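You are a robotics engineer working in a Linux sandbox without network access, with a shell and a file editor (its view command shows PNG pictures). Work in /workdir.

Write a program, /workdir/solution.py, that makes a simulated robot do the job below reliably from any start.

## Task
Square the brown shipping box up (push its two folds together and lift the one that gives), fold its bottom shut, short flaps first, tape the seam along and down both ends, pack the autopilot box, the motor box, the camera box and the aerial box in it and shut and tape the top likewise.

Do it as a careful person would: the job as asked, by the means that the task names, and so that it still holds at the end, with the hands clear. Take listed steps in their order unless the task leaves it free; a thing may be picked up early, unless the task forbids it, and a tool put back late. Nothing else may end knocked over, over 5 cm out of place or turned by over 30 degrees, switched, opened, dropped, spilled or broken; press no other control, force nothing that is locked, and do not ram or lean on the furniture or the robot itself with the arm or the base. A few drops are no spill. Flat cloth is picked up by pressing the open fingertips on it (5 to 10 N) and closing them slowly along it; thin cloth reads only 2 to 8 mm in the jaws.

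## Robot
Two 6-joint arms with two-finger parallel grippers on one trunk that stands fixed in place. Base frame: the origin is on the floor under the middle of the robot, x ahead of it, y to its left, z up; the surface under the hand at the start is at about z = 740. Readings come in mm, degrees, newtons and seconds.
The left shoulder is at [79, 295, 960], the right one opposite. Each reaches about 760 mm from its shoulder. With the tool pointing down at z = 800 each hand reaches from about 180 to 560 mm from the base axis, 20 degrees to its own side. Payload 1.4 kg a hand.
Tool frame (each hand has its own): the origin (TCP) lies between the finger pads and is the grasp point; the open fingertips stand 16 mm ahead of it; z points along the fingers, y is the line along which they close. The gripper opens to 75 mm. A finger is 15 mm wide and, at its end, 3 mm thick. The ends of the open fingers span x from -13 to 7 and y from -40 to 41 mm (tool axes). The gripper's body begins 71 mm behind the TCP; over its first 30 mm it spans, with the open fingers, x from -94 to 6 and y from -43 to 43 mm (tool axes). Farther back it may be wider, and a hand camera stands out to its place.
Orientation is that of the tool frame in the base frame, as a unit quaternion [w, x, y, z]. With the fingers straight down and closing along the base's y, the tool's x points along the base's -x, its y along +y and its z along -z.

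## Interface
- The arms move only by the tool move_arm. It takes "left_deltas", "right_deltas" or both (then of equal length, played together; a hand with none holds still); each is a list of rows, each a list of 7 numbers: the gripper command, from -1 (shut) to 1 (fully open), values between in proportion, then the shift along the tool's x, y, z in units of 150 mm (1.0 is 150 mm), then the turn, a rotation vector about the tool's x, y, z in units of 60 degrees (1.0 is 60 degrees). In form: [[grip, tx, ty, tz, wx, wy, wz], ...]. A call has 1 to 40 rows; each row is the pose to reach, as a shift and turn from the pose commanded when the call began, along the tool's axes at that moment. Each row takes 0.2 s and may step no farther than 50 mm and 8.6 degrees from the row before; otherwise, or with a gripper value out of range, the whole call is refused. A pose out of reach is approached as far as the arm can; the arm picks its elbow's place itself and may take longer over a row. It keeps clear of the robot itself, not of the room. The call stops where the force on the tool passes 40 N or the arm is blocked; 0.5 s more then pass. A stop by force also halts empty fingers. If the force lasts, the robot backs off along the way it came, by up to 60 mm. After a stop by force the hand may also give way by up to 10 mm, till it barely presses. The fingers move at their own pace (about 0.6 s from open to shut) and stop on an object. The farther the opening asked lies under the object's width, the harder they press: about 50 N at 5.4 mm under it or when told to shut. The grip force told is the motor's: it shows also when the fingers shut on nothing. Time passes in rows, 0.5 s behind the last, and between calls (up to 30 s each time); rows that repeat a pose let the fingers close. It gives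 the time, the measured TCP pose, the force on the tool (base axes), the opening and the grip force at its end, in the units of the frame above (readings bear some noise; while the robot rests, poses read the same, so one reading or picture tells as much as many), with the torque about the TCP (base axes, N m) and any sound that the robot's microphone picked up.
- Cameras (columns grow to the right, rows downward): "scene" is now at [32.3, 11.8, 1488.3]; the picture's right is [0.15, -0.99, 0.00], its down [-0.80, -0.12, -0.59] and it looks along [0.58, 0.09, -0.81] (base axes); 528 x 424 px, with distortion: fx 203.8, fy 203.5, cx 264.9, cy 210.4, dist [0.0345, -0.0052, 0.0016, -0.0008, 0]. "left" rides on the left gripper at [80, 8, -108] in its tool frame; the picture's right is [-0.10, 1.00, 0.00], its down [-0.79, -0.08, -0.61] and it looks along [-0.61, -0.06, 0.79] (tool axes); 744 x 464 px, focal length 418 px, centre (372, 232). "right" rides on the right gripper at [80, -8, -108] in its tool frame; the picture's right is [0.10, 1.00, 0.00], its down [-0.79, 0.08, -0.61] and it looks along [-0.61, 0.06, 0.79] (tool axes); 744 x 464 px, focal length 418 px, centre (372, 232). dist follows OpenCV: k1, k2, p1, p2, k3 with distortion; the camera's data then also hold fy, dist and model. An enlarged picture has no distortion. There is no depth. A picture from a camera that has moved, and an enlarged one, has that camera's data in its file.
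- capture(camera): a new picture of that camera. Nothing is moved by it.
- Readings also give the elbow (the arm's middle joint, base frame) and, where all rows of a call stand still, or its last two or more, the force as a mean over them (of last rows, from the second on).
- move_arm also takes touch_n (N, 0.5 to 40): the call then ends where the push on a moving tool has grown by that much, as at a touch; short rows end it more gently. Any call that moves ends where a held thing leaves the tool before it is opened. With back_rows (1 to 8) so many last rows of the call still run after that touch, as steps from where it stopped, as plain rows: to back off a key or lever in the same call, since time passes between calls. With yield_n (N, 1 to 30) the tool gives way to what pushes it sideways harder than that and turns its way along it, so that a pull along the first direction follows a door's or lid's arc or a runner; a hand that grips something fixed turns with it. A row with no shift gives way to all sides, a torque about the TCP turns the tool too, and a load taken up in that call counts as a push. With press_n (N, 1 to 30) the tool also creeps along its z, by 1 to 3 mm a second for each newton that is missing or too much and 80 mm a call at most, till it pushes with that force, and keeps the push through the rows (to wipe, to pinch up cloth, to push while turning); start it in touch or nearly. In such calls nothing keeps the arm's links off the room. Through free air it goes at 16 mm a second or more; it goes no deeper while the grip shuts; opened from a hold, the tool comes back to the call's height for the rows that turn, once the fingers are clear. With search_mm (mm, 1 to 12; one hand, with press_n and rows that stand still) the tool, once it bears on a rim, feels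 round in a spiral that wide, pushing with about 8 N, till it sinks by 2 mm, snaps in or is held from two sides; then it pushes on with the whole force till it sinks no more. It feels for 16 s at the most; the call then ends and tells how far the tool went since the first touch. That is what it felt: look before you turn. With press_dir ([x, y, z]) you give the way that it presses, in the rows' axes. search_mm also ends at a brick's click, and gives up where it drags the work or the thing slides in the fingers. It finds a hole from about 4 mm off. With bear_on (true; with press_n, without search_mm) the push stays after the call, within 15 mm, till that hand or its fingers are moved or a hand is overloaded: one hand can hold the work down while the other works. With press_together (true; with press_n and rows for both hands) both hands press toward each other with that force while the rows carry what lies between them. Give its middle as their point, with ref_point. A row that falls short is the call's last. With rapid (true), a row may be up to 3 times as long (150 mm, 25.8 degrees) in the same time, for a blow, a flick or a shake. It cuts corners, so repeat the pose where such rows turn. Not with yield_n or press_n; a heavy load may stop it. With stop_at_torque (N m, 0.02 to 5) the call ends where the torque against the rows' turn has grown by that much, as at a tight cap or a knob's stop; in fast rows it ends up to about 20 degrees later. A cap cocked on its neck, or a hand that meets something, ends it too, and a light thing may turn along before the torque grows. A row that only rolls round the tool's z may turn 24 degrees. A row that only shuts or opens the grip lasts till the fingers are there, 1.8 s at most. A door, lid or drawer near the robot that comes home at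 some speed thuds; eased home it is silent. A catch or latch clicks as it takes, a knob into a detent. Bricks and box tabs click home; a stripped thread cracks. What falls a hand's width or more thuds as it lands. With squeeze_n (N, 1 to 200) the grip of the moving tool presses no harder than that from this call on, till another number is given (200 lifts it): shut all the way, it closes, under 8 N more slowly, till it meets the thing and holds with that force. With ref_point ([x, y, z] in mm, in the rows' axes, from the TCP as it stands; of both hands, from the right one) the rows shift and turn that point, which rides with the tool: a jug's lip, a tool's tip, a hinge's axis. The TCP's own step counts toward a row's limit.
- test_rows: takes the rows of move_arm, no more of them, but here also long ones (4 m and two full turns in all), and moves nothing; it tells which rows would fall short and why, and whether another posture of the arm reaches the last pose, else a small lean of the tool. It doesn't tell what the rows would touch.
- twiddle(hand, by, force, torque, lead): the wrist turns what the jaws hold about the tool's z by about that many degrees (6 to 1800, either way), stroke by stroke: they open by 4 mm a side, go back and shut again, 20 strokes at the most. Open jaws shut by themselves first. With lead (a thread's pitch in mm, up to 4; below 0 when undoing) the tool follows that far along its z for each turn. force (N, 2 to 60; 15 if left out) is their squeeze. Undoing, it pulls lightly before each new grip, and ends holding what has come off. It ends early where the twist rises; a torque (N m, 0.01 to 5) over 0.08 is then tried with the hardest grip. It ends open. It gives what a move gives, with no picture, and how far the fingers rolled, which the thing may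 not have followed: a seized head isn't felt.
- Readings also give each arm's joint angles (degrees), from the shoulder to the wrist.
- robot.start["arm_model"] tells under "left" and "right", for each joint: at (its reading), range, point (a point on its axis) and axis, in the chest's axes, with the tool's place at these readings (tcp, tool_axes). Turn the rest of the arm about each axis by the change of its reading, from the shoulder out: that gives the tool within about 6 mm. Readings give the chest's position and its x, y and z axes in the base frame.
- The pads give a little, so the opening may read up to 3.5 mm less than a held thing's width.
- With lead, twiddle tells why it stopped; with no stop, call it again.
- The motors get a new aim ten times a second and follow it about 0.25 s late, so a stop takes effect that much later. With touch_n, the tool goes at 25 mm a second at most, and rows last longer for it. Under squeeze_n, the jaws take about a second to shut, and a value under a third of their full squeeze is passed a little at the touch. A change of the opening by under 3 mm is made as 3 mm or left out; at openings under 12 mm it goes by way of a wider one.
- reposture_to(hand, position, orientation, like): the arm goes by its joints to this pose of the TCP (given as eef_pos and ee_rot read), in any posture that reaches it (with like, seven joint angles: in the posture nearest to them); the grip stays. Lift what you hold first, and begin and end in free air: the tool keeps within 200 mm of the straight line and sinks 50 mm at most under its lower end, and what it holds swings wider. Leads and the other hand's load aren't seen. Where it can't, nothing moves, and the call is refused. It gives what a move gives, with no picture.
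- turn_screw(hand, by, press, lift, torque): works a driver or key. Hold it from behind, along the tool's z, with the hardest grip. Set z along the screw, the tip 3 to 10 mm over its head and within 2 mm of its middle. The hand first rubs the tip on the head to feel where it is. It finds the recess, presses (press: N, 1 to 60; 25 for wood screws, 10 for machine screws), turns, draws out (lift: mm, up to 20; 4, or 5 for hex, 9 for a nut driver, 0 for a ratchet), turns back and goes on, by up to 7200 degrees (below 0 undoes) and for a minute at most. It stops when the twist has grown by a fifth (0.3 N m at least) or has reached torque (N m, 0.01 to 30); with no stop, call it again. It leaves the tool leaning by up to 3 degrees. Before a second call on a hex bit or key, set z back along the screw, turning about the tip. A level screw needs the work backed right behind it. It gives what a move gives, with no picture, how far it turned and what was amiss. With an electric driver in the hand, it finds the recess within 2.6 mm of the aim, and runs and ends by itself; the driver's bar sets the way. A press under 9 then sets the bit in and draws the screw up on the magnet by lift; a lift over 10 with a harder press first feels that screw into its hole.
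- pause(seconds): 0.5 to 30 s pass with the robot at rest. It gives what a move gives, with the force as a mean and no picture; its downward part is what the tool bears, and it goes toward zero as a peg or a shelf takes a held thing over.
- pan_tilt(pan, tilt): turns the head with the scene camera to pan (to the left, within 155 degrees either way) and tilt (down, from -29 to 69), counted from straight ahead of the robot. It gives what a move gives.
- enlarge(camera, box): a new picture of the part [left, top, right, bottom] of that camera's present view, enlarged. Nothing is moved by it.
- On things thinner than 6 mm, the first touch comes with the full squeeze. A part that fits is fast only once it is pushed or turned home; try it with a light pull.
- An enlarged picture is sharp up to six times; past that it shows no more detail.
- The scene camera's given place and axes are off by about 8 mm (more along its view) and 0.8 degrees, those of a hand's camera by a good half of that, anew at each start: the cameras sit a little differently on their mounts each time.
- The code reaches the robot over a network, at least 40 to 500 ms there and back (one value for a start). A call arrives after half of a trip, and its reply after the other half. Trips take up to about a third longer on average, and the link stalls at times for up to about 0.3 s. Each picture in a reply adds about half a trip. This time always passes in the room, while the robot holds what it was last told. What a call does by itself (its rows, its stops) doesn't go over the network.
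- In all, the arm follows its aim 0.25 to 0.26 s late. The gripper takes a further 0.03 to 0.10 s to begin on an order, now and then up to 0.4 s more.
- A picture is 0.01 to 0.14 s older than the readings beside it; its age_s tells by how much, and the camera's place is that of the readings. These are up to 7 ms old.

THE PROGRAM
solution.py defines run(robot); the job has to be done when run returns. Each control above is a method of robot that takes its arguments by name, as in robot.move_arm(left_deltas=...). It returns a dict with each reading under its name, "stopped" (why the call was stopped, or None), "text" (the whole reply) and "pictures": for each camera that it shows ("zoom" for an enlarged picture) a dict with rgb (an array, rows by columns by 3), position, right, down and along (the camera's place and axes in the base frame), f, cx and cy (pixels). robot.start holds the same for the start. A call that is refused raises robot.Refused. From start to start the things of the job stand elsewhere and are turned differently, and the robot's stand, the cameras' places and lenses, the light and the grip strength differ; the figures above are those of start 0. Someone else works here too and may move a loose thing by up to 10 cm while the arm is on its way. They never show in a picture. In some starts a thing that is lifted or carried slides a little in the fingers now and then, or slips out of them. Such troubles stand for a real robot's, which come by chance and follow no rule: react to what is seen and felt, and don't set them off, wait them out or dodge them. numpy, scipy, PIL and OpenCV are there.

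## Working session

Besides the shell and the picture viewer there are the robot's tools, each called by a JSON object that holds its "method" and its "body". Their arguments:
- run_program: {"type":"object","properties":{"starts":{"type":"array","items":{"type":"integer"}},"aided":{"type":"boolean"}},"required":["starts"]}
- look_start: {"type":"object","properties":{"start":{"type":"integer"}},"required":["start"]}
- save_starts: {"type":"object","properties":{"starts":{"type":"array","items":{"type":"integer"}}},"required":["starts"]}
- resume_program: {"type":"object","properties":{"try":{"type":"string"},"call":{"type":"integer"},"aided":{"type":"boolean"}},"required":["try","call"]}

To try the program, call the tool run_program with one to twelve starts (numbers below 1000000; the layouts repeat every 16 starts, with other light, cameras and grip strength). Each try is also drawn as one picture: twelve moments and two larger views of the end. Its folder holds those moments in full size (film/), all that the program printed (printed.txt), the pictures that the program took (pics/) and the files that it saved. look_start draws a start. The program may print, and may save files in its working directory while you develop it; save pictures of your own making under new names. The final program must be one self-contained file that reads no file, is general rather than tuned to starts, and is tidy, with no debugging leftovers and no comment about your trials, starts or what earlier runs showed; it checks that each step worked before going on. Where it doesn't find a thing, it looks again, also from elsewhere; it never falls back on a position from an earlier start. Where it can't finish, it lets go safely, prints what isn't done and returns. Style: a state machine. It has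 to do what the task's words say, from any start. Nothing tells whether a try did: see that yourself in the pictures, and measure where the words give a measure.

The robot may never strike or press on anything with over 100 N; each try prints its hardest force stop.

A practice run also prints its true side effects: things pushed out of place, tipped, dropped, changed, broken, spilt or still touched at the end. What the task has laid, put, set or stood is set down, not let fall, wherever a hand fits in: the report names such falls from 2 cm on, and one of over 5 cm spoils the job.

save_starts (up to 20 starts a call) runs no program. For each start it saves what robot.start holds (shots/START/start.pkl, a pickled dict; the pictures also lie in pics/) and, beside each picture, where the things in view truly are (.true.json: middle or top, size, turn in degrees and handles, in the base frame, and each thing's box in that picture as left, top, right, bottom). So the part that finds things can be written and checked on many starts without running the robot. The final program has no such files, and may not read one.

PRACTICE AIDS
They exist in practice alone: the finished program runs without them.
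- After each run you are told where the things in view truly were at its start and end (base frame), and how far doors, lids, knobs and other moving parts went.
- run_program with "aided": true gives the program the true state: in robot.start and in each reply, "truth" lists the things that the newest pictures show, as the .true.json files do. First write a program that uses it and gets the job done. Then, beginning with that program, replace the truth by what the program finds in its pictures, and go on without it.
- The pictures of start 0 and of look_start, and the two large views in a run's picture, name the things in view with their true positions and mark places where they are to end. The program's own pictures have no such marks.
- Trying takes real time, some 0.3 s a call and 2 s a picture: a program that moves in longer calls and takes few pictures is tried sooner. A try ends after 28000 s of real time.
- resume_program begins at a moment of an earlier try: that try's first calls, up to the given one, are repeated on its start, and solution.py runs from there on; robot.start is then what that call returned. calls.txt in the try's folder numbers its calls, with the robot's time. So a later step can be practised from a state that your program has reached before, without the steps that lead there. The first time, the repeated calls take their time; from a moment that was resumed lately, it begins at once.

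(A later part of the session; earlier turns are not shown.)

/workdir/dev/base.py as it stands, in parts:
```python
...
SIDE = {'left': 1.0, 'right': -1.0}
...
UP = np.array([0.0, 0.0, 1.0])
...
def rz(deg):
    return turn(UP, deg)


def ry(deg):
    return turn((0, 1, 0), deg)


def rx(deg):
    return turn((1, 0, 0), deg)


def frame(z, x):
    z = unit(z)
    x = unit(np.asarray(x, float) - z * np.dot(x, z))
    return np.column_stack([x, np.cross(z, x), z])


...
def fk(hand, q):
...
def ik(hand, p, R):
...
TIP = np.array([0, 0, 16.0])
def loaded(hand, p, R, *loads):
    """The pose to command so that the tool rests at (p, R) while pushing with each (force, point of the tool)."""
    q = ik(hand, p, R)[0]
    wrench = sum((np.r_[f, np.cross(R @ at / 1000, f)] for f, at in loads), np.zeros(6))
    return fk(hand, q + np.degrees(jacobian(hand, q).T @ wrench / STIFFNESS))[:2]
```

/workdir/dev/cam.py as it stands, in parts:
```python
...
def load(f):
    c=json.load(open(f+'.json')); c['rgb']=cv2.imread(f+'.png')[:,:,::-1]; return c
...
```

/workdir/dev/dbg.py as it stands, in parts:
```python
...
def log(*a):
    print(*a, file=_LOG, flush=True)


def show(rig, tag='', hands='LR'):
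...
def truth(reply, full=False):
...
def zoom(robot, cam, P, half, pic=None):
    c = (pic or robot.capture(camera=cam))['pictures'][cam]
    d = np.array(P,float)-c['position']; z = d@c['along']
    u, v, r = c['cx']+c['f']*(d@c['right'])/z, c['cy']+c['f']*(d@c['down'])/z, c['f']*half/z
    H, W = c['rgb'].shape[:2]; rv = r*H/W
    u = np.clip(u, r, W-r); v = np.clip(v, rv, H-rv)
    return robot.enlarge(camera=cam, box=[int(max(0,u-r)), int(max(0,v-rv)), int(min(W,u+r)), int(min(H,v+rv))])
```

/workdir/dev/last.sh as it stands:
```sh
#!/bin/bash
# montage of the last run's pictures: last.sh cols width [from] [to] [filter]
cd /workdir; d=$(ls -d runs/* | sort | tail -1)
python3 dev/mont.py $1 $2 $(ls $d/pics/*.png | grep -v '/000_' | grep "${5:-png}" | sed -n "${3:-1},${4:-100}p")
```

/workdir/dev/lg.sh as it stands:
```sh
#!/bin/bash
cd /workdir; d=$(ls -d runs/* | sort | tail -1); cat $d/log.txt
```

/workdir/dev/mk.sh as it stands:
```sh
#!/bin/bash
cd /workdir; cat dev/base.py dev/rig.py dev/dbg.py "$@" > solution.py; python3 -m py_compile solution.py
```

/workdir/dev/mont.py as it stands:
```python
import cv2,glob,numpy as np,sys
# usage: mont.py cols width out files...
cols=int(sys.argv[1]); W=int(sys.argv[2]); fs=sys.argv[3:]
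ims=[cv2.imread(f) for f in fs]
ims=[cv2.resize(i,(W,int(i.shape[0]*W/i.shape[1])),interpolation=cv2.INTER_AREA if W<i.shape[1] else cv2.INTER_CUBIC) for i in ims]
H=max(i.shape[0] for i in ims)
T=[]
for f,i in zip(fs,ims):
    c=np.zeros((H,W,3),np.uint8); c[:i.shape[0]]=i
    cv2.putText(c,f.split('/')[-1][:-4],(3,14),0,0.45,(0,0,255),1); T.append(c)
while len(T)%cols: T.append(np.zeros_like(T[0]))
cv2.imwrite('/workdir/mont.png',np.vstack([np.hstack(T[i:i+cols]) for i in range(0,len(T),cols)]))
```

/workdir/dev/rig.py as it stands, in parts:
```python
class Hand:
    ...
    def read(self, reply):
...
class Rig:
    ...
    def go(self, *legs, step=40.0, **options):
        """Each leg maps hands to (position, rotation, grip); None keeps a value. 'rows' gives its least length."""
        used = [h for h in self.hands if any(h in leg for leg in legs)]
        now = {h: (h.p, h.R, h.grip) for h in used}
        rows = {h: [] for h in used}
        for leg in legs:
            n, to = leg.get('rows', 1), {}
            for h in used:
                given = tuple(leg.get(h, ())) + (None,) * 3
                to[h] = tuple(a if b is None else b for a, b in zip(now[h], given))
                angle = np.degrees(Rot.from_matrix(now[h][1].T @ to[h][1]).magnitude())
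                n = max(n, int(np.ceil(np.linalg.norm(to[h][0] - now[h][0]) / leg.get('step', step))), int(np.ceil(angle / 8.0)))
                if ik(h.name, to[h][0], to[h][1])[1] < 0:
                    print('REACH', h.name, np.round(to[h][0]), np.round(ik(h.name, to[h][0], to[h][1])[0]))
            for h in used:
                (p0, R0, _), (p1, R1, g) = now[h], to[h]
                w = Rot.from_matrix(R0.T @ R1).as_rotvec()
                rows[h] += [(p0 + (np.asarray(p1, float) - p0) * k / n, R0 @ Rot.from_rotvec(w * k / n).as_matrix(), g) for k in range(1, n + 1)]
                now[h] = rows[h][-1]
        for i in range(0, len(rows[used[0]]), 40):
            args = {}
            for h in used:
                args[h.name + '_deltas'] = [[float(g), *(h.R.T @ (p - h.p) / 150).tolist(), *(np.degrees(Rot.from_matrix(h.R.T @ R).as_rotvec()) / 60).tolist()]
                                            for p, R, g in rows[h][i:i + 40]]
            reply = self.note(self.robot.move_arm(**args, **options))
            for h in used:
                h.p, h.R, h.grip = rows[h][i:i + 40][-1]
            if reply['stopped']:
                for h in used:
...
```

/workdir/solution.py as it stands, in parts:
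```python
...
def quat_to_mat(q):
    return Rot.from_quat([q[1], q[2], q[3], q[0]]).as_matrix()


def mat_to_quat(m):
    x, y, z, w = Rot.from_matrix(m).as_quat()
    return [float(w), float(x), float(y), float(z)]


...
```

View /workdir/mont.png

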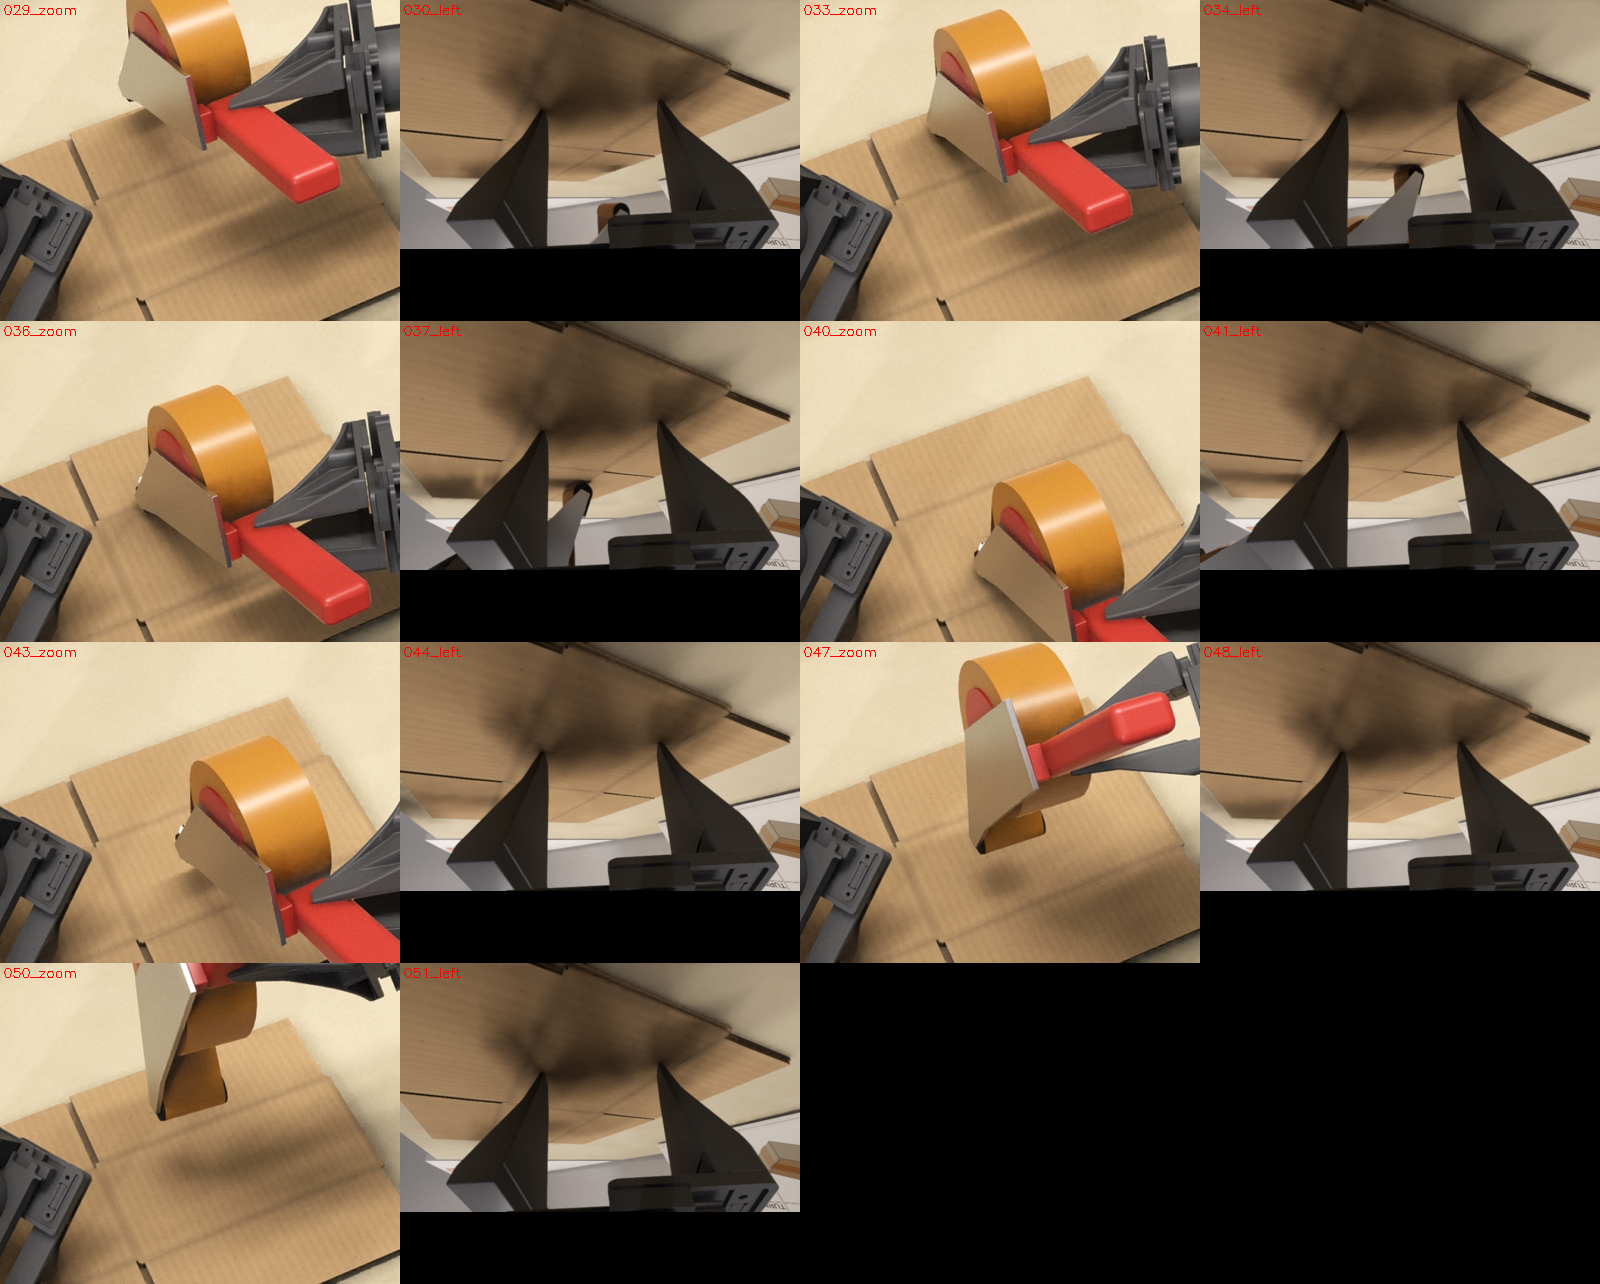

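```bash
cd /workdir && cat > dev/e2.py <<'E'

ROLLER=np.array([142,-51,0.])
def run(robot):
    rig = Rig(robot); L, R = rig.hands
    t = 25; pt = np.array([-45,-17,0.])
    Rt = frame([np.sin(np.radians(t)),0,-np.cos(np.radians(t))],[-1,0,0])
    def raw(P,psi,al,ro=0):
        G=rz(psi)@rx(ro)@ry(al)@rx(90)
        return np.array(P,float)+G@(pt-ROLLER), G@Rt
    R.p, R.R = raw([600,-420,850],-30,30); R.grip=-1
    com = Rt.T@(np.array([10,0,0])-pt); rol = Rt.T@(ROLLER-pt)
    def tool(P,psi,al,F=(0,0,0),ro=0):
        return loaded('right',*raw(P,psi,al,ro),(UP*5.5,com),(np.array(F,float),rol))
    psi=10; u=rz(psi)@[1,0,0]; P0=np.array([470,-35,750.])
    RL = rz(-80)@ry(-40)@frame([0,0,-1],[-1,0,0])
    rig.go({L:(np.array([420,60,830.]),RL,1)})
    rig.go({L:loaded('left',np.array([420,32,742.])-RL@TIP,RL),'step':15},{L:loaded('left',np.array([420,32,742.])-RL@TIP,RL,(-UP*10,TIP)),'rows':3})
    robot.pan_tilt(pan=-5,tilt=60)
    ps = robot.capture(camera='scene'); pl = robot.capture(camera='left')
    def pics(tag):
        show(rig,tag,'R'); log('   roller', R.pos+R.rot@rol, R.rot@Rt.T@[0,0,1]*57)
        zoom(robot,'scene',P0-u*40,150,ps); robot.capture(camera='left')
    for al in (12,50,75):
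        rig.go({R:tool(P0+UP*50,psi,al),'step':25})
        rig.go({R:tool(P0,psi,al),'step':10},{R:tool(P0,psi,al,(0,0,-8)),'rows':3},{R:(),'rows':4}); pics('press%d'%al)
        rig.go({R:tool(P0-u*70,psi,al,-UP*8-u*2),'step':8},{R:tool(P0-u*70+UP*30,psi,al),'step':8}); pics('drag')
E
dev/mk.sh dev/e2.py
```

```text
(no output)
```

{"method": "resume_program", "body": {"try": "016_start3", "call": 16}}

```text
start 3: the program ran to its end; ended at 60 s after 26 calls; force stops 0; side effects: spares carton left bottom is still touched; spares gun is still touched; picture: runs/020_start3/film.png
truly, at the start (base frame, mm): brown shipping box middle [433.0, -64.0, 742.0], turned -90.0 degrees; autopilot box middle [334.0, 151.0, 755.0], turned 113.0 degrees; brown shipping box inside top [389.0, -64.0, 818.0], turned -90.0 degrees; motor box middle [576.0, 230.0, 760.0], turned 79.0 degrees; camera box middle [478.0, 144.0, 757.0], turned 5.0 degrees; aerial box middle [615.0, 132.0, 755.0], turned -86.0 degrees; brown shipping box front bottom flap middle [344.0, -64.0, 742.0], turned to 0.0 degrees (shut 90.0, open 0.0); brown shipping box left bottom flap middle [348.0, -29.0, 748.0], turned to 0.0 degrees (shut 90.0, open 0.0); brown shipping box back bottom flap middle [344.0, -214.0, 751.0], turned to 0.0 degrees (shut 90.0, open 0.0); brown shipping box left wall middle [433.0, -29.0, 748.0], turned to 2.0 degrees (shut 90.0, open 0.0); brown shipping box back wall middle [433.0, -214.0, 751.0], turned to 178.0 degrees (shut 90.0, open 0.0); brown shipping box left top flap middle [518.0, -29.0, 748.0], turned to 0.0 degrees (shut 90.0, open 0.0); brown shipping box front top flap middle [522.0, -64.0, 742.0], turned to 0.0 degrees (shut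 90.0, open 0.0); brown shipping box back top flap middle [522.0, -214.0, 751.0], turned to 0.0 degrees (shut 90.0, open 0.0)
truly, at the end (base frame, mm): brown shipping box middle [373.0, -77.0, 742.0], turned -119.0 degrees; autopilot box middle [334.0, 151.0, 755.0], turned 113.0 degrees; brown shipping box inside top [334.0, -56.0, 818.0], turned -119.0 degrees; motor box middle [576.0, 230.0, 760.0], turned 79.0 degrees; camera box middle [478.0, 144.0, 757.0], turned 5.0 degrees; aerial box middle [615.0, 132.0, 755.0], turned -86.0 degrees; red tape gun middle [514.0, -148.0, 920.0], turned -6.0 degrees; brown shipping box left wall middle [390.0, -46.0, 748.0], turned to 2.0 degrees (shut 90.0, open 0.0); brown shipping box left bottom flap middle [316.0, -6.0, 748.0], turned to 0.1 degrees (shut 90.0, open 0.0); brown shipping box left top flap middle [465.0, -87.0, 748.0], turned to 0.3 degrees (shut 90.0, open 0.0); brown shipping box front bottom flap middle [295.0, -35.0, 742.0], turned to 0.1 degrees (shut 90.0, open 0.0); brown shipping box front top flap middle [452.0, -120.0, 742.0], turned to -0.1 degrees (shut 90.0, open 0.0); brown shipping box back top flap middle [380.0, -251.0, 751.0], turned to 0.6 degrees (shut 90.0, open 0.0); brown shipping box back wall middle [302.0, -209.0, 751.0], turned to 178.0 degrees (shut 90.0, open 0.0); brown shipping box back bottom flap middle [224.0, -166.0, 751.0], turned to 0.0 degrees (shut 90.0, open 0.0); leaflet middle [846.0, -114.0, 873.0], turned -86.0 degrees
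truly, parts that move: brown shipping box front bottom flap turns from 90 (shut) to 0 (open) degrees: 0 at the start, 0 to 0.1 on the way, 0.1 at the end; brown shipping box left bottom flap turns from 90 (shut) to 0 (open) degrees: 0 at the start, 0 to 0.1 on the way, 0.1 at the end; brown shipping box back bottom flap turns from 90 (shut) to 0 (open) degrees: 0 at the start, 0 to 0 on the way, 0 at the end; brown shipping box left wall turns from 90 (shut) to 0 (open) degrees: 2 at the start, 2 to 2 on the way, 2 at the end; brown shipping box back wall turns from 90 (shut) to 0 (open) degrees: 178 at the start, 178 to 178 on the way, 178 at the end; brown shipping box left top flap turns from 90 (shut) to 0 (open) degrees: 0 at the start, 0 to 0.3 on the way, 0.3 at the end; brown shipping box front top flap turns from 90 (shut) to 0 (open) degrees: 0 at the start, -0.1 to 0 on the way, -0.1 at the end; brown shipping box back top flap turns from 90 (shut) to 0 (open) degrees: 0 at the start, 0 to 0.7 on the way, 0.6 at the end
REACH right [299. -64. 890.] [  15.   46.  156. -108.   29.   92.]
REACH right [300. -64. 840.] [  15.   62.  150. -118.   29.   92.]
REACH right [288. -68. 803.] [  15.   64.  151. -105.   30.   97.]
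REACH right [288. -68. 803.] [  15.   64.  151. -105.   30.   97.]
REACH right [212. -80. 805.] [  17.   77.  162. -129.   30.   98.]
REACH right [228. -77. 868.] [  17.   65.  167. -139.   31.   92.]
```

```bash
cd /workdir && dev/lg.sh | cut -c1-650 ; grep -i 'REACH\|LOOK' $(ls -d runs/* | tail -1)/printed.txt; dev/last.sh 4 400 3 20 
```

```text
press12 t=32.2 | R [ 344 -147 889] e[ 55 -79 86] dq[-18 -28  5 21 -8 -6] F[-1 -1 -2] w22
   roller [ 508.8 -148.6  794.9] [ -1.1 -57.   -1.1]
drag t=34.7 | R [ 317 -147 883] e[ 89 -71 15] dq[-21 -29 -5 55 -9 -5] F[-1 0 -3] w22
   roller [ 480.6 -149.1  785.3] [ -0.7 -57.   -0.2]
press50 t=41.0 | R [ 479 -152 925] e[107 -98 27] dq[-16  7 -26 32 -4 -16] F[0 0 4] w22
   roller [ 555.2 -158.4  751.2] [ -0.1 -57.    2. ]
drag t=46.9 | R [ 414 -149 954] e[104 -88 -15] dq[-17 12 -25 41  1 -16] F[ 2 -2 -5] w22
   roller [ 485.  -153.7  777.5] [  0.5 -57.    1.8]
press75 t=53.2 | R [ 559 -148 948] e[ 104 -109  22] dq[-15 18 -38 34 -5 -11] F[ 4 -0 5] w22
   roller [ 553.5 -143.5  758.1] [  0.1 -57.   -1.3]
drag t=58.7 | R [ 493 -150 972] e[ 106 -102 -27] dq[-16 21 -33 39  5 -16] F[-5 2 -4] w22
   roller [ 483.9 -153.2  781.7] [  1.4 -57.    1. ]
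REACH right [299. -64. 890.] [  15.   46.  156. -108.   29.   92.]
REACH right [300. -64. 840.] [  15.   62.  150. -118.   29.   92.]
REACH right [288. -68. 803.] [  15.   64.  151. -105.   30.   97.]
REACH right [288. -68. 803.] [  15.   64.  151. -105.   30.   97.]
REACH right [212. -80. 805.] [  17.   77.  162. -129.   30.   98.]
REACH right [228. -77. 868.] [  17.   65.  167. -139.   31.   92.]
```

View /workdir/mont.png

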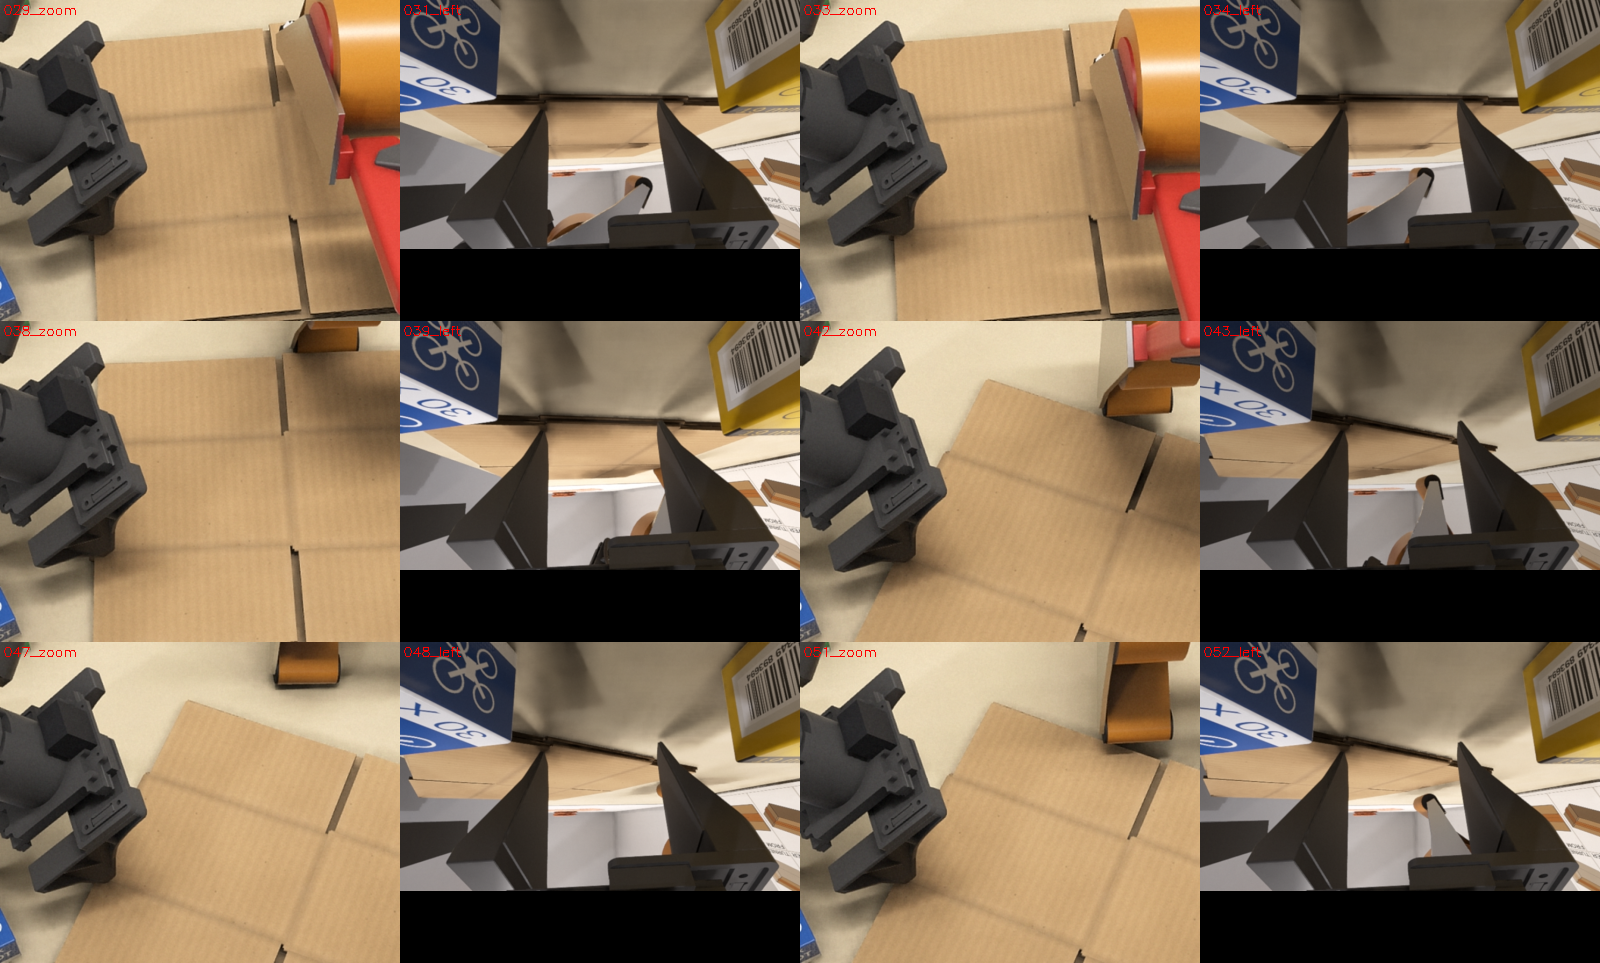

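```bash
cd /workdir
cat > dev/e1.py <<'E'

def run(robot):
    rig = Rig(robot); L, R = rig.hands
    robot.pan_tilt(pan=-20, tilt=62)
    def quiet():
        T = {t['name']: t for t in robot.enlarge(camera='scene', box=[130, 110, 370, 300])['truth']}
        c = T.get('brown shipping box',{}).get('centre')
        for n in ('left wall', 'right wall'):
            if 'brown shipping box '+n in T: return T['brown shipping box '+n]['now'], c
        return 180-T['brown shipping box back wall']['now'], c
    T = truth(robot.start)
    B = rz(T['B']['yaw']); A = np.array(T['B']['centre'][:2]+[740.]) - B@[110,0,0]
    v=-4; tl=45; tr=-3; hr=2
    RL = B@ry(-tl)@frame([0,0,-1],[0,-1,0]); RR = B@ry(tr)@frame([0,0,-1],[0,-1,0])
    dz = {L:0, R:0}
    def l(p, F=(0,0,0)): return loaded('left', A+B@p-RL@TIP+UP*dz[L], RL, (B@np.array(F,float),TIP)) + (-1,)
    def r(p, F=(0,0,0), RR=RR): return loaded('right', A+B@p-RR@TIP+UP*dz[R], RR, (B@np.array(F,float),TIP)) + (-1,)
    rig.go({L: l([-14,v,60]), R: r([388,v,60])}, {L: l([-14,v,15]), R: r([388,v,15])}, {L: l([-14,v,-3],[0,0,-3]), R: r([388,v,-3],[0,0,-5]), 'step':8})
    for h in (L,R): dz[h] = (h.pos+h.rot@TIP)[2]-740
    a = (B.T@(L.pos+L.rot@TIP-A))[0]
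    def leg(f, h):
        return {L: l([a,v,0],[f,0,-2-0.15*f]), R: r([a+376,v,h], [-f,0,0]), 'step':12}
    rig.go({R: r([388,v,hr+4])}, {R: r([a+376,v,hr+2], [-2,0,0]), 'step':8}, leg(4,hr+1))
    rig.go(leg(8,hr), leg(8,hr+22), leg(17,hr+22)); log('open', quiet())
    def arc(th, f, g=0, left=True):
        w = np.array([np.cos(np.radians(th)),0,np.sin(np.radians(th))]); n = np.array([-w[2],0,w[0]])
        b = np.array([a+223,v,0])
        if th <= 90:
            tip = b+150*w+[4,0,-np.interp(th,[10,90],[4,18])]; F=np.array([-f,0,0])
        else:
            tip = b+132*w-5*n; F = f*n-g*w
        d = {R: r(tip,F,B@ry(np.interp(th,[30,100],[-3,10]))@frame([0,0,-1],[0,-1,0])), 'step':15}
        if left: d[L] = l([a,v,0],[-F[0],0,-2-0.15*f])
        return d
    rig.go(arc(20,12),arc(35,8),arc(55,5),arc(75,3),arc(90,3)); show(rig,'90'); log(quiet())
    rig.go(arc(112,2.5,2.5)); show(rig,'112'); log(quiet())
    rig.go({L:l([a-50,v,5]),'step':15},{L:l([a-150,v,120])}); show(rig,'left off'); log(quiet())
    for mx in (130,150,165):
        rig.go(*[arc(th,2.5,2.5,False) for th in np.linspace(112,mx,4)]); show(rig,'over','R'); log(quiet())
        rig.go(*[arc(th,1,1,False) for th in np.linspace(mx,100,4)], *[arc(th,0,0,False) for th in (90,75,60,50)]); log('rest',quiet())
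        rig.go({L:l([a-10,v,30])},{L:l([a,v,0],[0,0,-2]),'step':10},arc(60,1),arc(75,2),arc(90,2),arc(112,2.5,2.5))
        rig.go({L:l([a-50,v,5]),'step':15},{L:l([a-150,v,120])})
E
dev/mk.sh dev/e1.py
```

```text
(no output)
```

{"method": "run_program", "body": {"starts": [5], "aided": true}}

```text
start 5: the program ran to its end; ended at 59 s after 29 calls; force stops 0; side effects: none; picture: runs/021_start5/film.png
truly, at the start (base frame, mm): brown shipping box middle [365.0, -161.0, 742.0], turned -78.0 degrees; autopilot box middle [351.0, 182.0, 755.0], turned -93.0 degrees; brown shipping box inside top [321.0, -170.0, 818.0], turned -78.0 degrees; motor box middle [647.0, 125.0, 760.0], turned 15.0 degrees; camera box middle [528.0, 95.0, 757.0], turned -65.0 degrees; aerial box middle [477.0, 302.0, 755.0], turned -38.0 degrees; brown shipping box left bottom flap middle [274.0, -144.0, 748.0], turned to 0.0 degrees (shut 90.0, open 0.0); brown shipping box left wall middle [357.0, -126.0, 748.0], turned to 2.0 degrees (shut 90.0, open 0.0); brown shipping box front bottom flap middle [278.0, -179.0, 742.0], turned to 0.0 degrees (shut 90.0, open 0.0); brown shipping box left top flap middle [441.0, -109.0, 748.0], turned to 0.0 degrees (shut 90.0, open 0.0); brown shipping box front top flap middle [452.0, -142.0, 742.0], turned to 0.0 degrees (shut 90.0, open 0.0); brown shipping box back bottom flap middle [309.0, -326.0, 751.0], turned to 0.0 degrees (shut 90.0, open 0.0); brown shipping box back wall middle [396.0, -307.0, 751.0], turned to 178.0 degrees (shut 90.0, open 0.0); brown shipping box back top flap middle [483.0, -289.0, 751.0], turned to 0.0 degrees (shut 90.0, open 0.0)
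truly, at the end (base frame, mm): brown shipping box middle [345.0, -3.0, 742.0], turned -77.0 degrees; autopilot box middle [347.0, 195.0, 755.0], turned -88.0 degrees; brown shipping box inside top [302.0, -13.0, 818.0], turned -77.0 degrees; motor box middle [647.0, 125.0, 760.0], turned 15.0 degrees; camera box middle [528.0, 95.0, 757.0], turned -65.0 degrees; aerial box middle [477.0, 302.0, 755.0], turned -38.0 degrees; brown shipping box back wall middle [378.0, -147.0, 770.0], turned to 170.6 degrees (shut 90.0, open 0.0); brown shipping box back bottom flap middle [291.0, -167.0, 770.0], turned to 0.0 degrees (shut 90.0, open 0.0); brown shipping box right bottom flap middle [303.0, -201.0, 754.0], turned to 0.0 degrees (shut 90.0, open 0.0); brown shipping box left wall middle [337.0, 32.0, 758.0], turned to 9.4 degrees (shut 90.0, open 0.0); brown shipping box left bottom flap middle [255.0, 14.0, 758.0], turned to 0.0 degrees (shut 90.0, open 0.0); brown shipping box back top flap middle [465.0, -128.0, 770.0], turned to 0.0 degrees (shut 90.0, open 0.0); brown shipping box left top flap middle [420.0, 51.0, 758.0], turned to 0.1 degrees (shut 90.0, open 0.0); brown shipping box front bottom flap middle [259.0, -23.0, 742.0], turned to 0.1 degrees (shut 90.0, open 0.0); brown shipping box front top flap middle [432.0, 17.0, 742.0], turned to 0.2 degrees (shut 90.0, open 0.0); red tape gun middle [447.0, -536.0, 769.0], turned -1.0 degrees
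truly, parts that move: brown shipping box left bottom flap turns from 90 (shut) to 0 (open) degrees: 0 at the start, 0 to 0 on the way, 0 at the end; brown shipping box left wall turns from 90 (shut) to 0 (open) degrees: 2 at the start, 2 to 109.7 on the way, 9.4 at the end; brown shipping box front bottom flap turns from 90 (shut) to 0 (open) degrees: 0 at the start, 0 to 0.1 on the way, 0.1 at the end; brown shipping box left top flap turns from 90 (shut) to 0 (open) degrees: 0 at the start, 0 to 5.6 on the way, 0.1 at the end; brown shipping box front top flap turns from 90 (shut) to 0 (open) degrees: 0 at the start, 0 to 0.2 on the way, 0.2 at the end; brown shipping box back bottom flap turns from 90 (shut) to 0 (open) degrees: 0 at the start, 0 to 0 on the way, 0 at the end; brown shipping box back wall turns from 90 (shut) to 0 (open) degrees: 178 at the start, 70.3 to 178 on the way, 170.6 at the end; brown shipping box back top flap turns from 90 (shut) to 0 (open) degrees: 0 at the start, 0 to 0 on the way, 0 at the end
```

```bash
cd /workdir && dev/lg.sh | cut -c1-650 ; dev/last.sh 5 320 1 20 
```

```text
   B[365.0, -161.0, 742.0] y-78.0 t0; back wall=178.0 left wall=2.0 
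open (10.3, [357.0, -144.0, 742.0])
90 t=14.4 | L [330 -20 748] e[-3 4 1] dq[-0 -1 1 1 -1 0] F[-1 3 3] w0 | R [ 380 -253 887] e[ 3 -10 -2] dq[-1 0 -0 -0 2 -1] F[ 1 -2 -0] w0
(93.2, [358.0, -145.0, 743.0])
112 t=15.7 | L [330 -20 747] e[ 0 -1 6] dq[-0 -1 0 -0 -1 1] F[-0 3 2] w0 | R [ 374 -218 875] e[ 4 -13  1] dq[-1 -0 -1 1 2 -1] F[ 6 -3 3] w0
(109.7, [359.0, -145.0, 743.0])
left off t=18.0 | L [299 127 861] e[-1 1 -7] dq[-0 1 0 -1 1 -0] F[-0 -1 -2] w0 | R [ 372 -210 875] e[ 2 -5 1] dq[-1 -0 -0 0 1 -1] F[ 2 -1 1] w0
(56.4, [336.0, -16.0, 742.0])
over t=19.4 | R [ 366 -176 859] e[ 3 -2 6] dq[-0 -1 -1 1 -0 -0] F[ 1 -2 2] w0
(52.6, [331.0, 25.0, 742.0])
rest (47.6, [331.0, 26.0, 742.0])
over t=32.5 | R [ 358 -148 822] e[1 2 4] dq[ 0 -1 -0 -0 -0 -0] F[-0 -1 1] w0
(10.5, [341.0, -18.0, 742.0])
rest (10.5, [341.0, -18.0, 742.0])
over t=46.9 | R [ 356 -141 791] e[ 3 -1 4] dq[-0 -1 -0 0 -0 -1] F[-1 0 1] w0
(9.6, [343.0, -11.0, 742.0])
rest (9.6, [343.0, -11.0, 742.0])
```

View /workdir/mont.png

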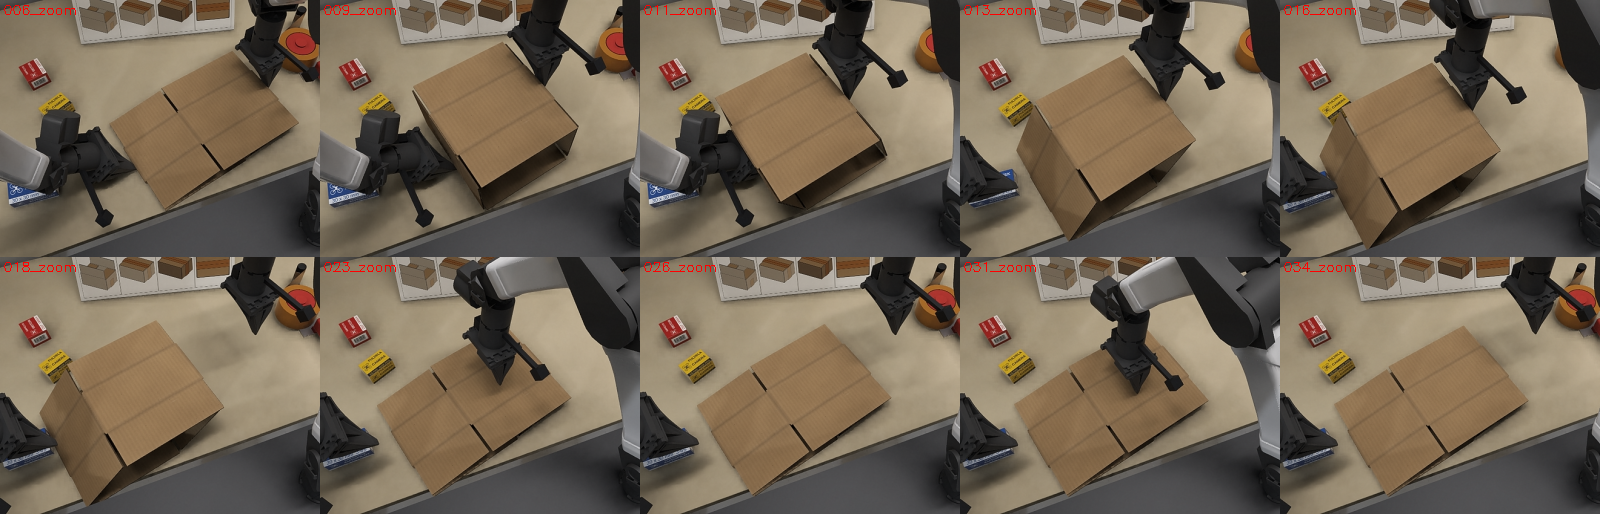

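```bash
cd /workdir && cat > dev/k2.py <<'E'
import sys; sys.path.insert(0,'dev')
from base import *
np.set_printoptions(precision=0, suppress=True, linewidth=170)
def clamp(hand,c,th,lean,cam,yaw=0):
    s=SIDE[hand]; n=rz(yaw)@np.array([0,-s,0.]); d=rz(yaw)@ry(th)@[1,0,0]
    z=n*np.cos(np.radians(lean))+d*np.sin(np.radians(lean))
    R=frame(z,d*cam)
    return c-n*112-R@TIP,R
for cam in (1,-1):
  for lean in (30,40):
    for th0 in (20,35,45):
        row=''
        for x in (340,400,460):
          for y in (0,-80):
            m=min(ik(h,*clamp(h,np.array([x,y,740+z]),th0+a,lean,cam))[1] for h in SIDE for a,z in ((0,75),(20,140),(45,165),(70,160),(90,127)))
            row+=' (%d,%d):%d'%(x,y,m)
        print(cam,lean,th0,row)
for h in SIDE:
  for a,z in ((0,75),(45,165),(90,127)):
    p,R=clamp(h,np.array([400,-40,740+z]),35+a,35,1); q=ik(h,p,R)[0]; print(h,q,fk(h,q)[2][2:])
E
python3 dev/k2.py
```

```text
1 30 20  (340,0):-43 (340,-80):-31 (400,0):-19 (400,-80):-14 (460,0):-2 (460,-80):-1
1 30 35  (340,0):-10 (340,-80):-6 (400,0):9 (400,-80):-6 (460,0):-5 (460,-80):-24
1 30 45  (340,0):6 (340,-80):-6 (400,0):-3 (400,-80):-18 (460,0):-30 (460,-80):-41
1 40 20  (340,0):-46 (340,-80):-47 (400,0):-21 (400,-80):-17 (460,0):-4 (460,-80):0
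1 40 35  (340,0):-6 (340,-80):-1 (400,0):5 (400,-80):-7 (460,0):-17 (460,-80):-33
1 40 45  (340,0):4 (340,-80):-6 (400,0):-10 (400,-80):-20 (460,0):-34 (460,-80):-40
-1 30 20  (340,0):-17 (340,-80):-20 (400,0):0 (400,-80):-4 (460,0):12 (460,-80):3
-1 30 35  (340,0):7 (340,-80):-5 (400,0):18 (400,-80):0 (460,0):6 (460,-80):-9
-1 30 45  (340,0):17 (340,-80):-5 (400,0):7 (400,-80):-6 (460,0):-6 (460,-80):-19
-1 40 20  (340,0):-25 (340,-80):-23 (400,0):-6 (400,-80):-7 (460,0):7 (460,-80):6
-1 40 35  (340,0):3 (340,-80):-1 (400,0):12 (400,-80):1 (460,0):0 (460,-80):-11
-1 40 45  (340,0):12 (340,-80):-1 (400,0):1 (400,-80):-8 (460,0):-14 (460,-80):-25
left [ 25.  35. 157. -79.  57. -73.] (array([223., 225., 925.]), array([285., 196., 896.]))
left [ 18.  10. 120.  18.  42. -62.] (array([ 339.,  208., 1106.]), array([ 376.,  196., 1043.]))
left [ 14.  47.  76.  71.  29. -66.] (array([ 499.,  192., 1054.]), array([481., 196., 982.]))
right [  6.  31. 161. -72.  40. -85.] (array([ 222., -283.,  933.]), array([ 285., -276.,  896.]))
right [  4.  10. 118.  36.  36. -83.] (array([ 355., -278., 1115.]), array([ 376., -276., 1043.]))
right [  3.  50.  74.  88.  33. -85.] (array([ 519., -274., 1046.]), array([ 481., -276.,  982.]))
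```

```bash
cd /workdir && python3 - <<'E'
s=open('dev/rig.py').read()
s=s.replace('''                if ik(h.name, to[h][0], to[h][1])[1] < 0:
                    print('REACH', h.name, np.round(to[h][0]), np.round(ik(h.name, to[h][0], to[h][1])[0]))
''','')
s=s.replace('''        for i in range(0, len(rows[used[0]]), 40):
''','''        for h in used:
            for p, R, _ in rows[h]:
                if ik(h.name, p, R)[1] < -1:
                    raise RuntimeError('REACH %s %s %s' % (h.name, np.round(p), np.round(ik(h.name, p, R)[0])))
        for i in range(0, len(rows[used[0]]), 40):
''')
open('dev/rig.py','w').write(s)
s=open('dev/e2.py').read()
s=s.replace('for al in (12,50,75):','for al in (55,72):').replace('P0=np.array([470,-35,750.])','P0=np.array([460,-28,750.])').replace('psi=10','psi=12').replace('P0-u*70','P0-[60,0,0]')
open('dev/e2.py','w').write(s)
E
dev/mk.sh dev/e2.py
cat > dev/fake.py <<'E'
"""dry run: a robot that goes exactly where it is told (reach check only)"""
import sys, pickle, os, numpy as np
sys.path.insert(0,'/workdir'); os.chdir('/tmp')
import solution as S
from scipy.spatial.transform import Rotation as Rot
class Fake:
    class Refused(Exception): pass
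    def __init__(s,n=3):
        s.start=pickle.load(open(f'/workdir/shots/{n}/start.pkl','rb')); s.r=dict(s.start); s.r['stopped']=None; s.r['text']=''
        import json
        s.r['truth']=s.start['truth']=json.load(open(f'/workdir/shots/{n}/pics/000_scene.true.json'))['things']
    def put(s,h,p,R):
        s.r[h+'_eef_pos']=list(p); s.r[h+'_ee_rot']=S.mat_to_quat(R); s.r[h+'_joint angles']=list(np.insert(S.ik(h,p,R)[0],2,0))
    def move_arm(s,**k):
        for h in ('left','right'):
            if h+'_deltas' in k:
                d=k[h+'_deltas'][-1]; R=S.quat_to_mat(s.r[h+'_ee_rot']); p=np.array(s.r[h+'_eef_pos'])
                s.put(h,p+R@np.array(d[1:4])*150,R@Rot.from_rotvec(np.radians(np.array(d[4:])*60)).as_matrix())
        return dict(s.r)
    def reposture_to(s,hand,position,orientation,**k):
        q,m=S.ik(hand,np.array(position),S.quat_to_mat(orientation))
        if m<0: raise RuntimeError('JUMP %s %s'%(hand,q))
        s.put(hand,position,S.quat_to_mat(orientation)); return dict(s.r)
    def __getattr__(s,n): return lambda **k: dict(s.r)
if __name__=='__main__':
    S.run(Fake(int(sys.argv[1]) if len(sys.argv)>1 else 3)); print('dry ok')
E
python3 dev/fake.py 2>&1 | tail -3
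```

```text
dry ok
```

{"method": "resume_program", "body": {"try": "016_start3", "call": 16}}

```text
start 3: the program ran to its end; ended at 52 s after 19 calls; force stops 0; side effects: spares carton left bottom is still touched; spares gun is still touched; picture: runs/022_start3/film.png
truly, at the start (base frame, mm): brown shipping box middle [433.0, -64.0, 742.0], turned -90.0 degrees; autopilot box middle [334.0, 151.0, 755.0], turned 113.0 degrees; brown shipping box inside top [389.0, -64.0, 818.0], turned -90.0 degrees; motor box middle [576.0, 230.0, 760.0], turned 79.0 degrees; camera box middle [478.0, 144.0, 757.0], turned 5.0 degrees; aerial box middle [615.0, 132.0, 755.0], turned -86.0 degrees; brown shipping box front bottom flap middle [344.0, -64.0, 742.0], turned to 0.0 degrees (shut 90.0, open 0.0); brown shipping box left bottom flap middle [348.0, -29.0, 748.0], turned to 0.0 degrees (shut 90.0, open 0.0); brown shipping box back bottom flap middle [344.0, -214.0, 751.0], turned to 0.0 degrees (shut 90.0, open 0.0); brown shipping box left wall middle [433.0, -29.0, 748.0], turned to 2.0 degrees (shut 90.0, open 0.0); brown shipping box back wall middle [433.0, -214.0, 751.0], turned to 178.0 degrees (shut 90.0, open 0.0); brown shipping box left top flap middle [518.0, -29.0, 748.0], turned to 0.0 degrees (shut 90.0, open 0.0); brown shipping box front top flap middle [522.0, -64.0, 742.0], turned to 0.0 degrees (shut 90.0, open 0.0); brown shipping box back top flap middle [522.0, -214.0, 751.0], turned to 0.0 degrees (shut 90.0, open 0.0)
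truly, at the end (base frame, mm): brown shipping box middle [433.0, -65.0, 742.0], turned -90.0 degrees; autopilot box middle [334.0, 151.0, 755.0], turned 113.0 degrees; brown shipping box inside top [388.0, -65.0, 818.0], turned -90.0 degrees; motor box middle [576.0, 230.0, 760.0], turned 79.0 degrees; camera box middle [478.0, 144.0, 757.0], turned 5.0 degrees; aerial box middle [615.0, 132.0, 755.0], turned -86.0 degrees; red tape gun middle [397.0, -26.0, 925.0], turned 12.0 degrees; brown shipping box left wall middle [433.0, -30.0, 748.0], turned to 2.0 degrees (shut 90.0, open 0.0); brown shipping box left bottom flap middle [348.0, -30.0, 748.0], turned to 0.1 degrees (shut 90.0, open 0.0); brown shipping box left top flap middle [518.0, -30.0, 748.0], turned to 0.0 degrees (shut 90.0, open 0.0); brown shipping box front bottom flap middle [344.0, -65.0, 742.0], turned to 0.1 degrees (shut 90.0, open 0.0); brown shipping box front top flap middle [522.0, -65.0, 742.0], turned to 0.0 degrees (shut 90.0, open 0.0); brown shipping box back wall middle [433.0, -215.0, 751.0], turned to 178.0 degrees (shut 90.0, open 0.0); brown shipping box back bottom flap middle [345.0, -215.0, 751.0], turned to 0.0 degrees (shut 90.0, open 0.0); brown shipping box back top flap middle [522.0, -215.0, 751.0], turned to 0.0 degrees (shut 90.0, open 0.0)
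truly, parts that move: brown shipping box front bottom flap turns from 90 (shut) to 0 (open) degrees: 0 at the start, 0 to 0.1 on the way, 0.1 at the end; brown shipping box left bottom flap turns from 90 (shut) to 0 (open) degrees: 0 at the start, 0 to 0.1 on the way, 0.1 at the end; brown shipping box back bottom flap turns from 90 (shut) to 0 (open) degrees: 0 at the start, 0 to 0 on the way, 0 at the end; brown shipping box left wall turns from 90 (shut) to 0 (open) degrees: 2 at the start, 2 to 2 on the way, 2 at the end; brown shipping box back wall turns from 90 (shut) to 0 (open) degrees: 178 at the start, 178 to 178 on the way, 178 at the end; brown shipping box left top flap turns from 90 (shut) to 0 (open) degrees: 0 at the start, 0 to 0 on the way, 0 at the end; brown shipping box front top flap turns from 90 (shut) to 0 (open) degrees: 0 at the start, 0 to 0 on the way, 0 at the end; brown shipping box back top flap turns from 90 (shut) to 0 (open) degrees: 0 at the start, 0 to 0 on the way, 0 at the end
```

```bash
cd /workdir && dev/lg.sh | cut -c1-650 ; dev/last.sh 4 400 3 20 
```

```text
press55 t=34.7 | R [381 -45 926] e[ 3 2 19] dq[-0 -2 -1 -1 -2 -2] F[-2 -0 5] w22
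   roller [457.1 -29.2 752.2] [ 12.  -55.7   0.1]
drag t=40.1 | R [325 -49 942] e[ 1 -8 -36] dq[-1 2 2 5 5 1] F[ 1 -4 -5] w22
   roller [395.5 -40.3 766.1] [  9.9 -56.1   1.1]
press72 t=46.0 | R [434 -33 945] e[-0 2 21] dq[ 0 -2 -1 1 -2 -0] F[-2 1 4] w22
   roller [459.  -28.3 756.5] [ 12.  -55.7   0.2]
drag t=51.4 | R [375 -38 960] e[ -1 -7 -38] dq[-1 2 2 3 5 0] F[ 1 -2 -7] w22
   roller [394.6 -35.2 771.3] [ 11.2 -55.9   0.4]
```

View /workdir/mont.png

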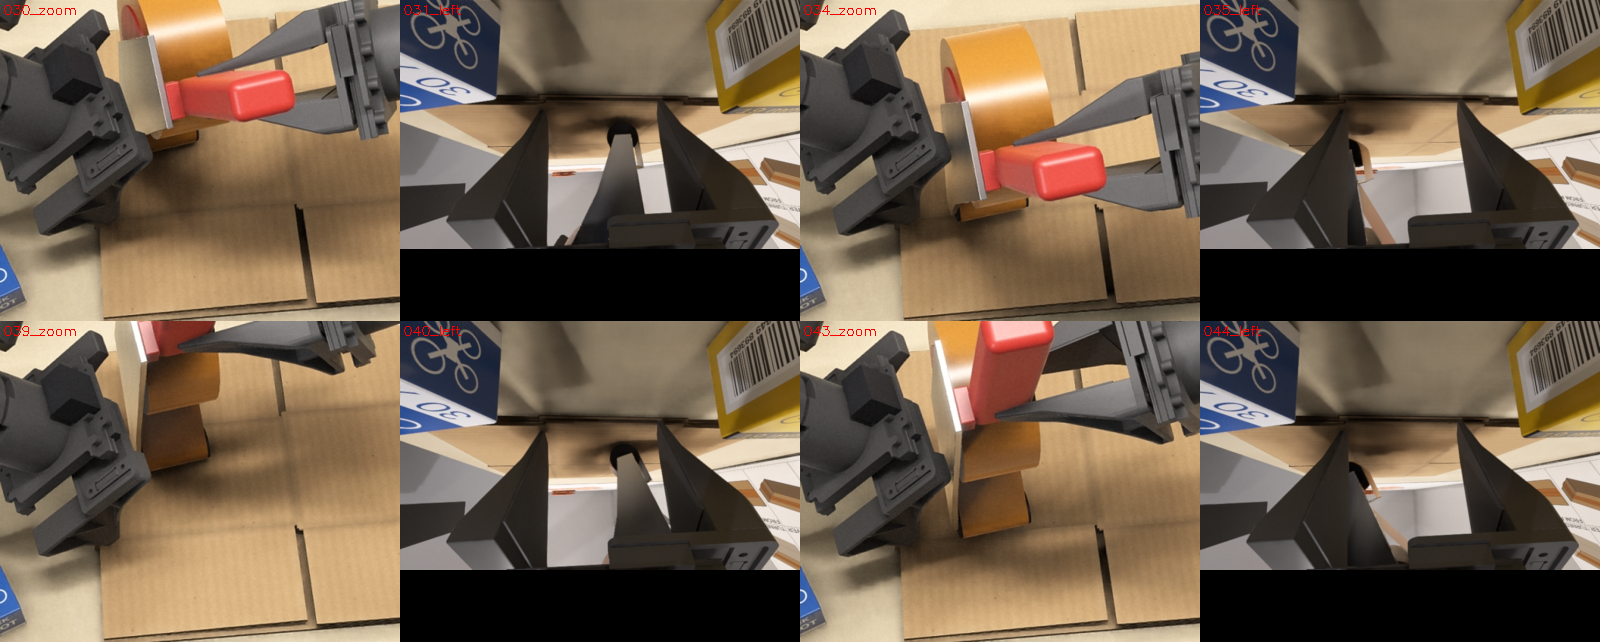

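```bash
cd /workdir && python3 - <<'E'
from PIL import Image
d='runs/022_start3/pics/'
ims=[Image.open(d+f).crop((250,160,530,440)).rotate(180).resize((560,560),Image.LANCZOS) for f in ('031_left.png','035_left.png','040_left.png')]
m=Image.new('RGB',(1680,560))
for i,im in enumerate(ims): m.paste(im,(560*i,0))
m.save('mont.png')
E
```

```text
(no output)
```

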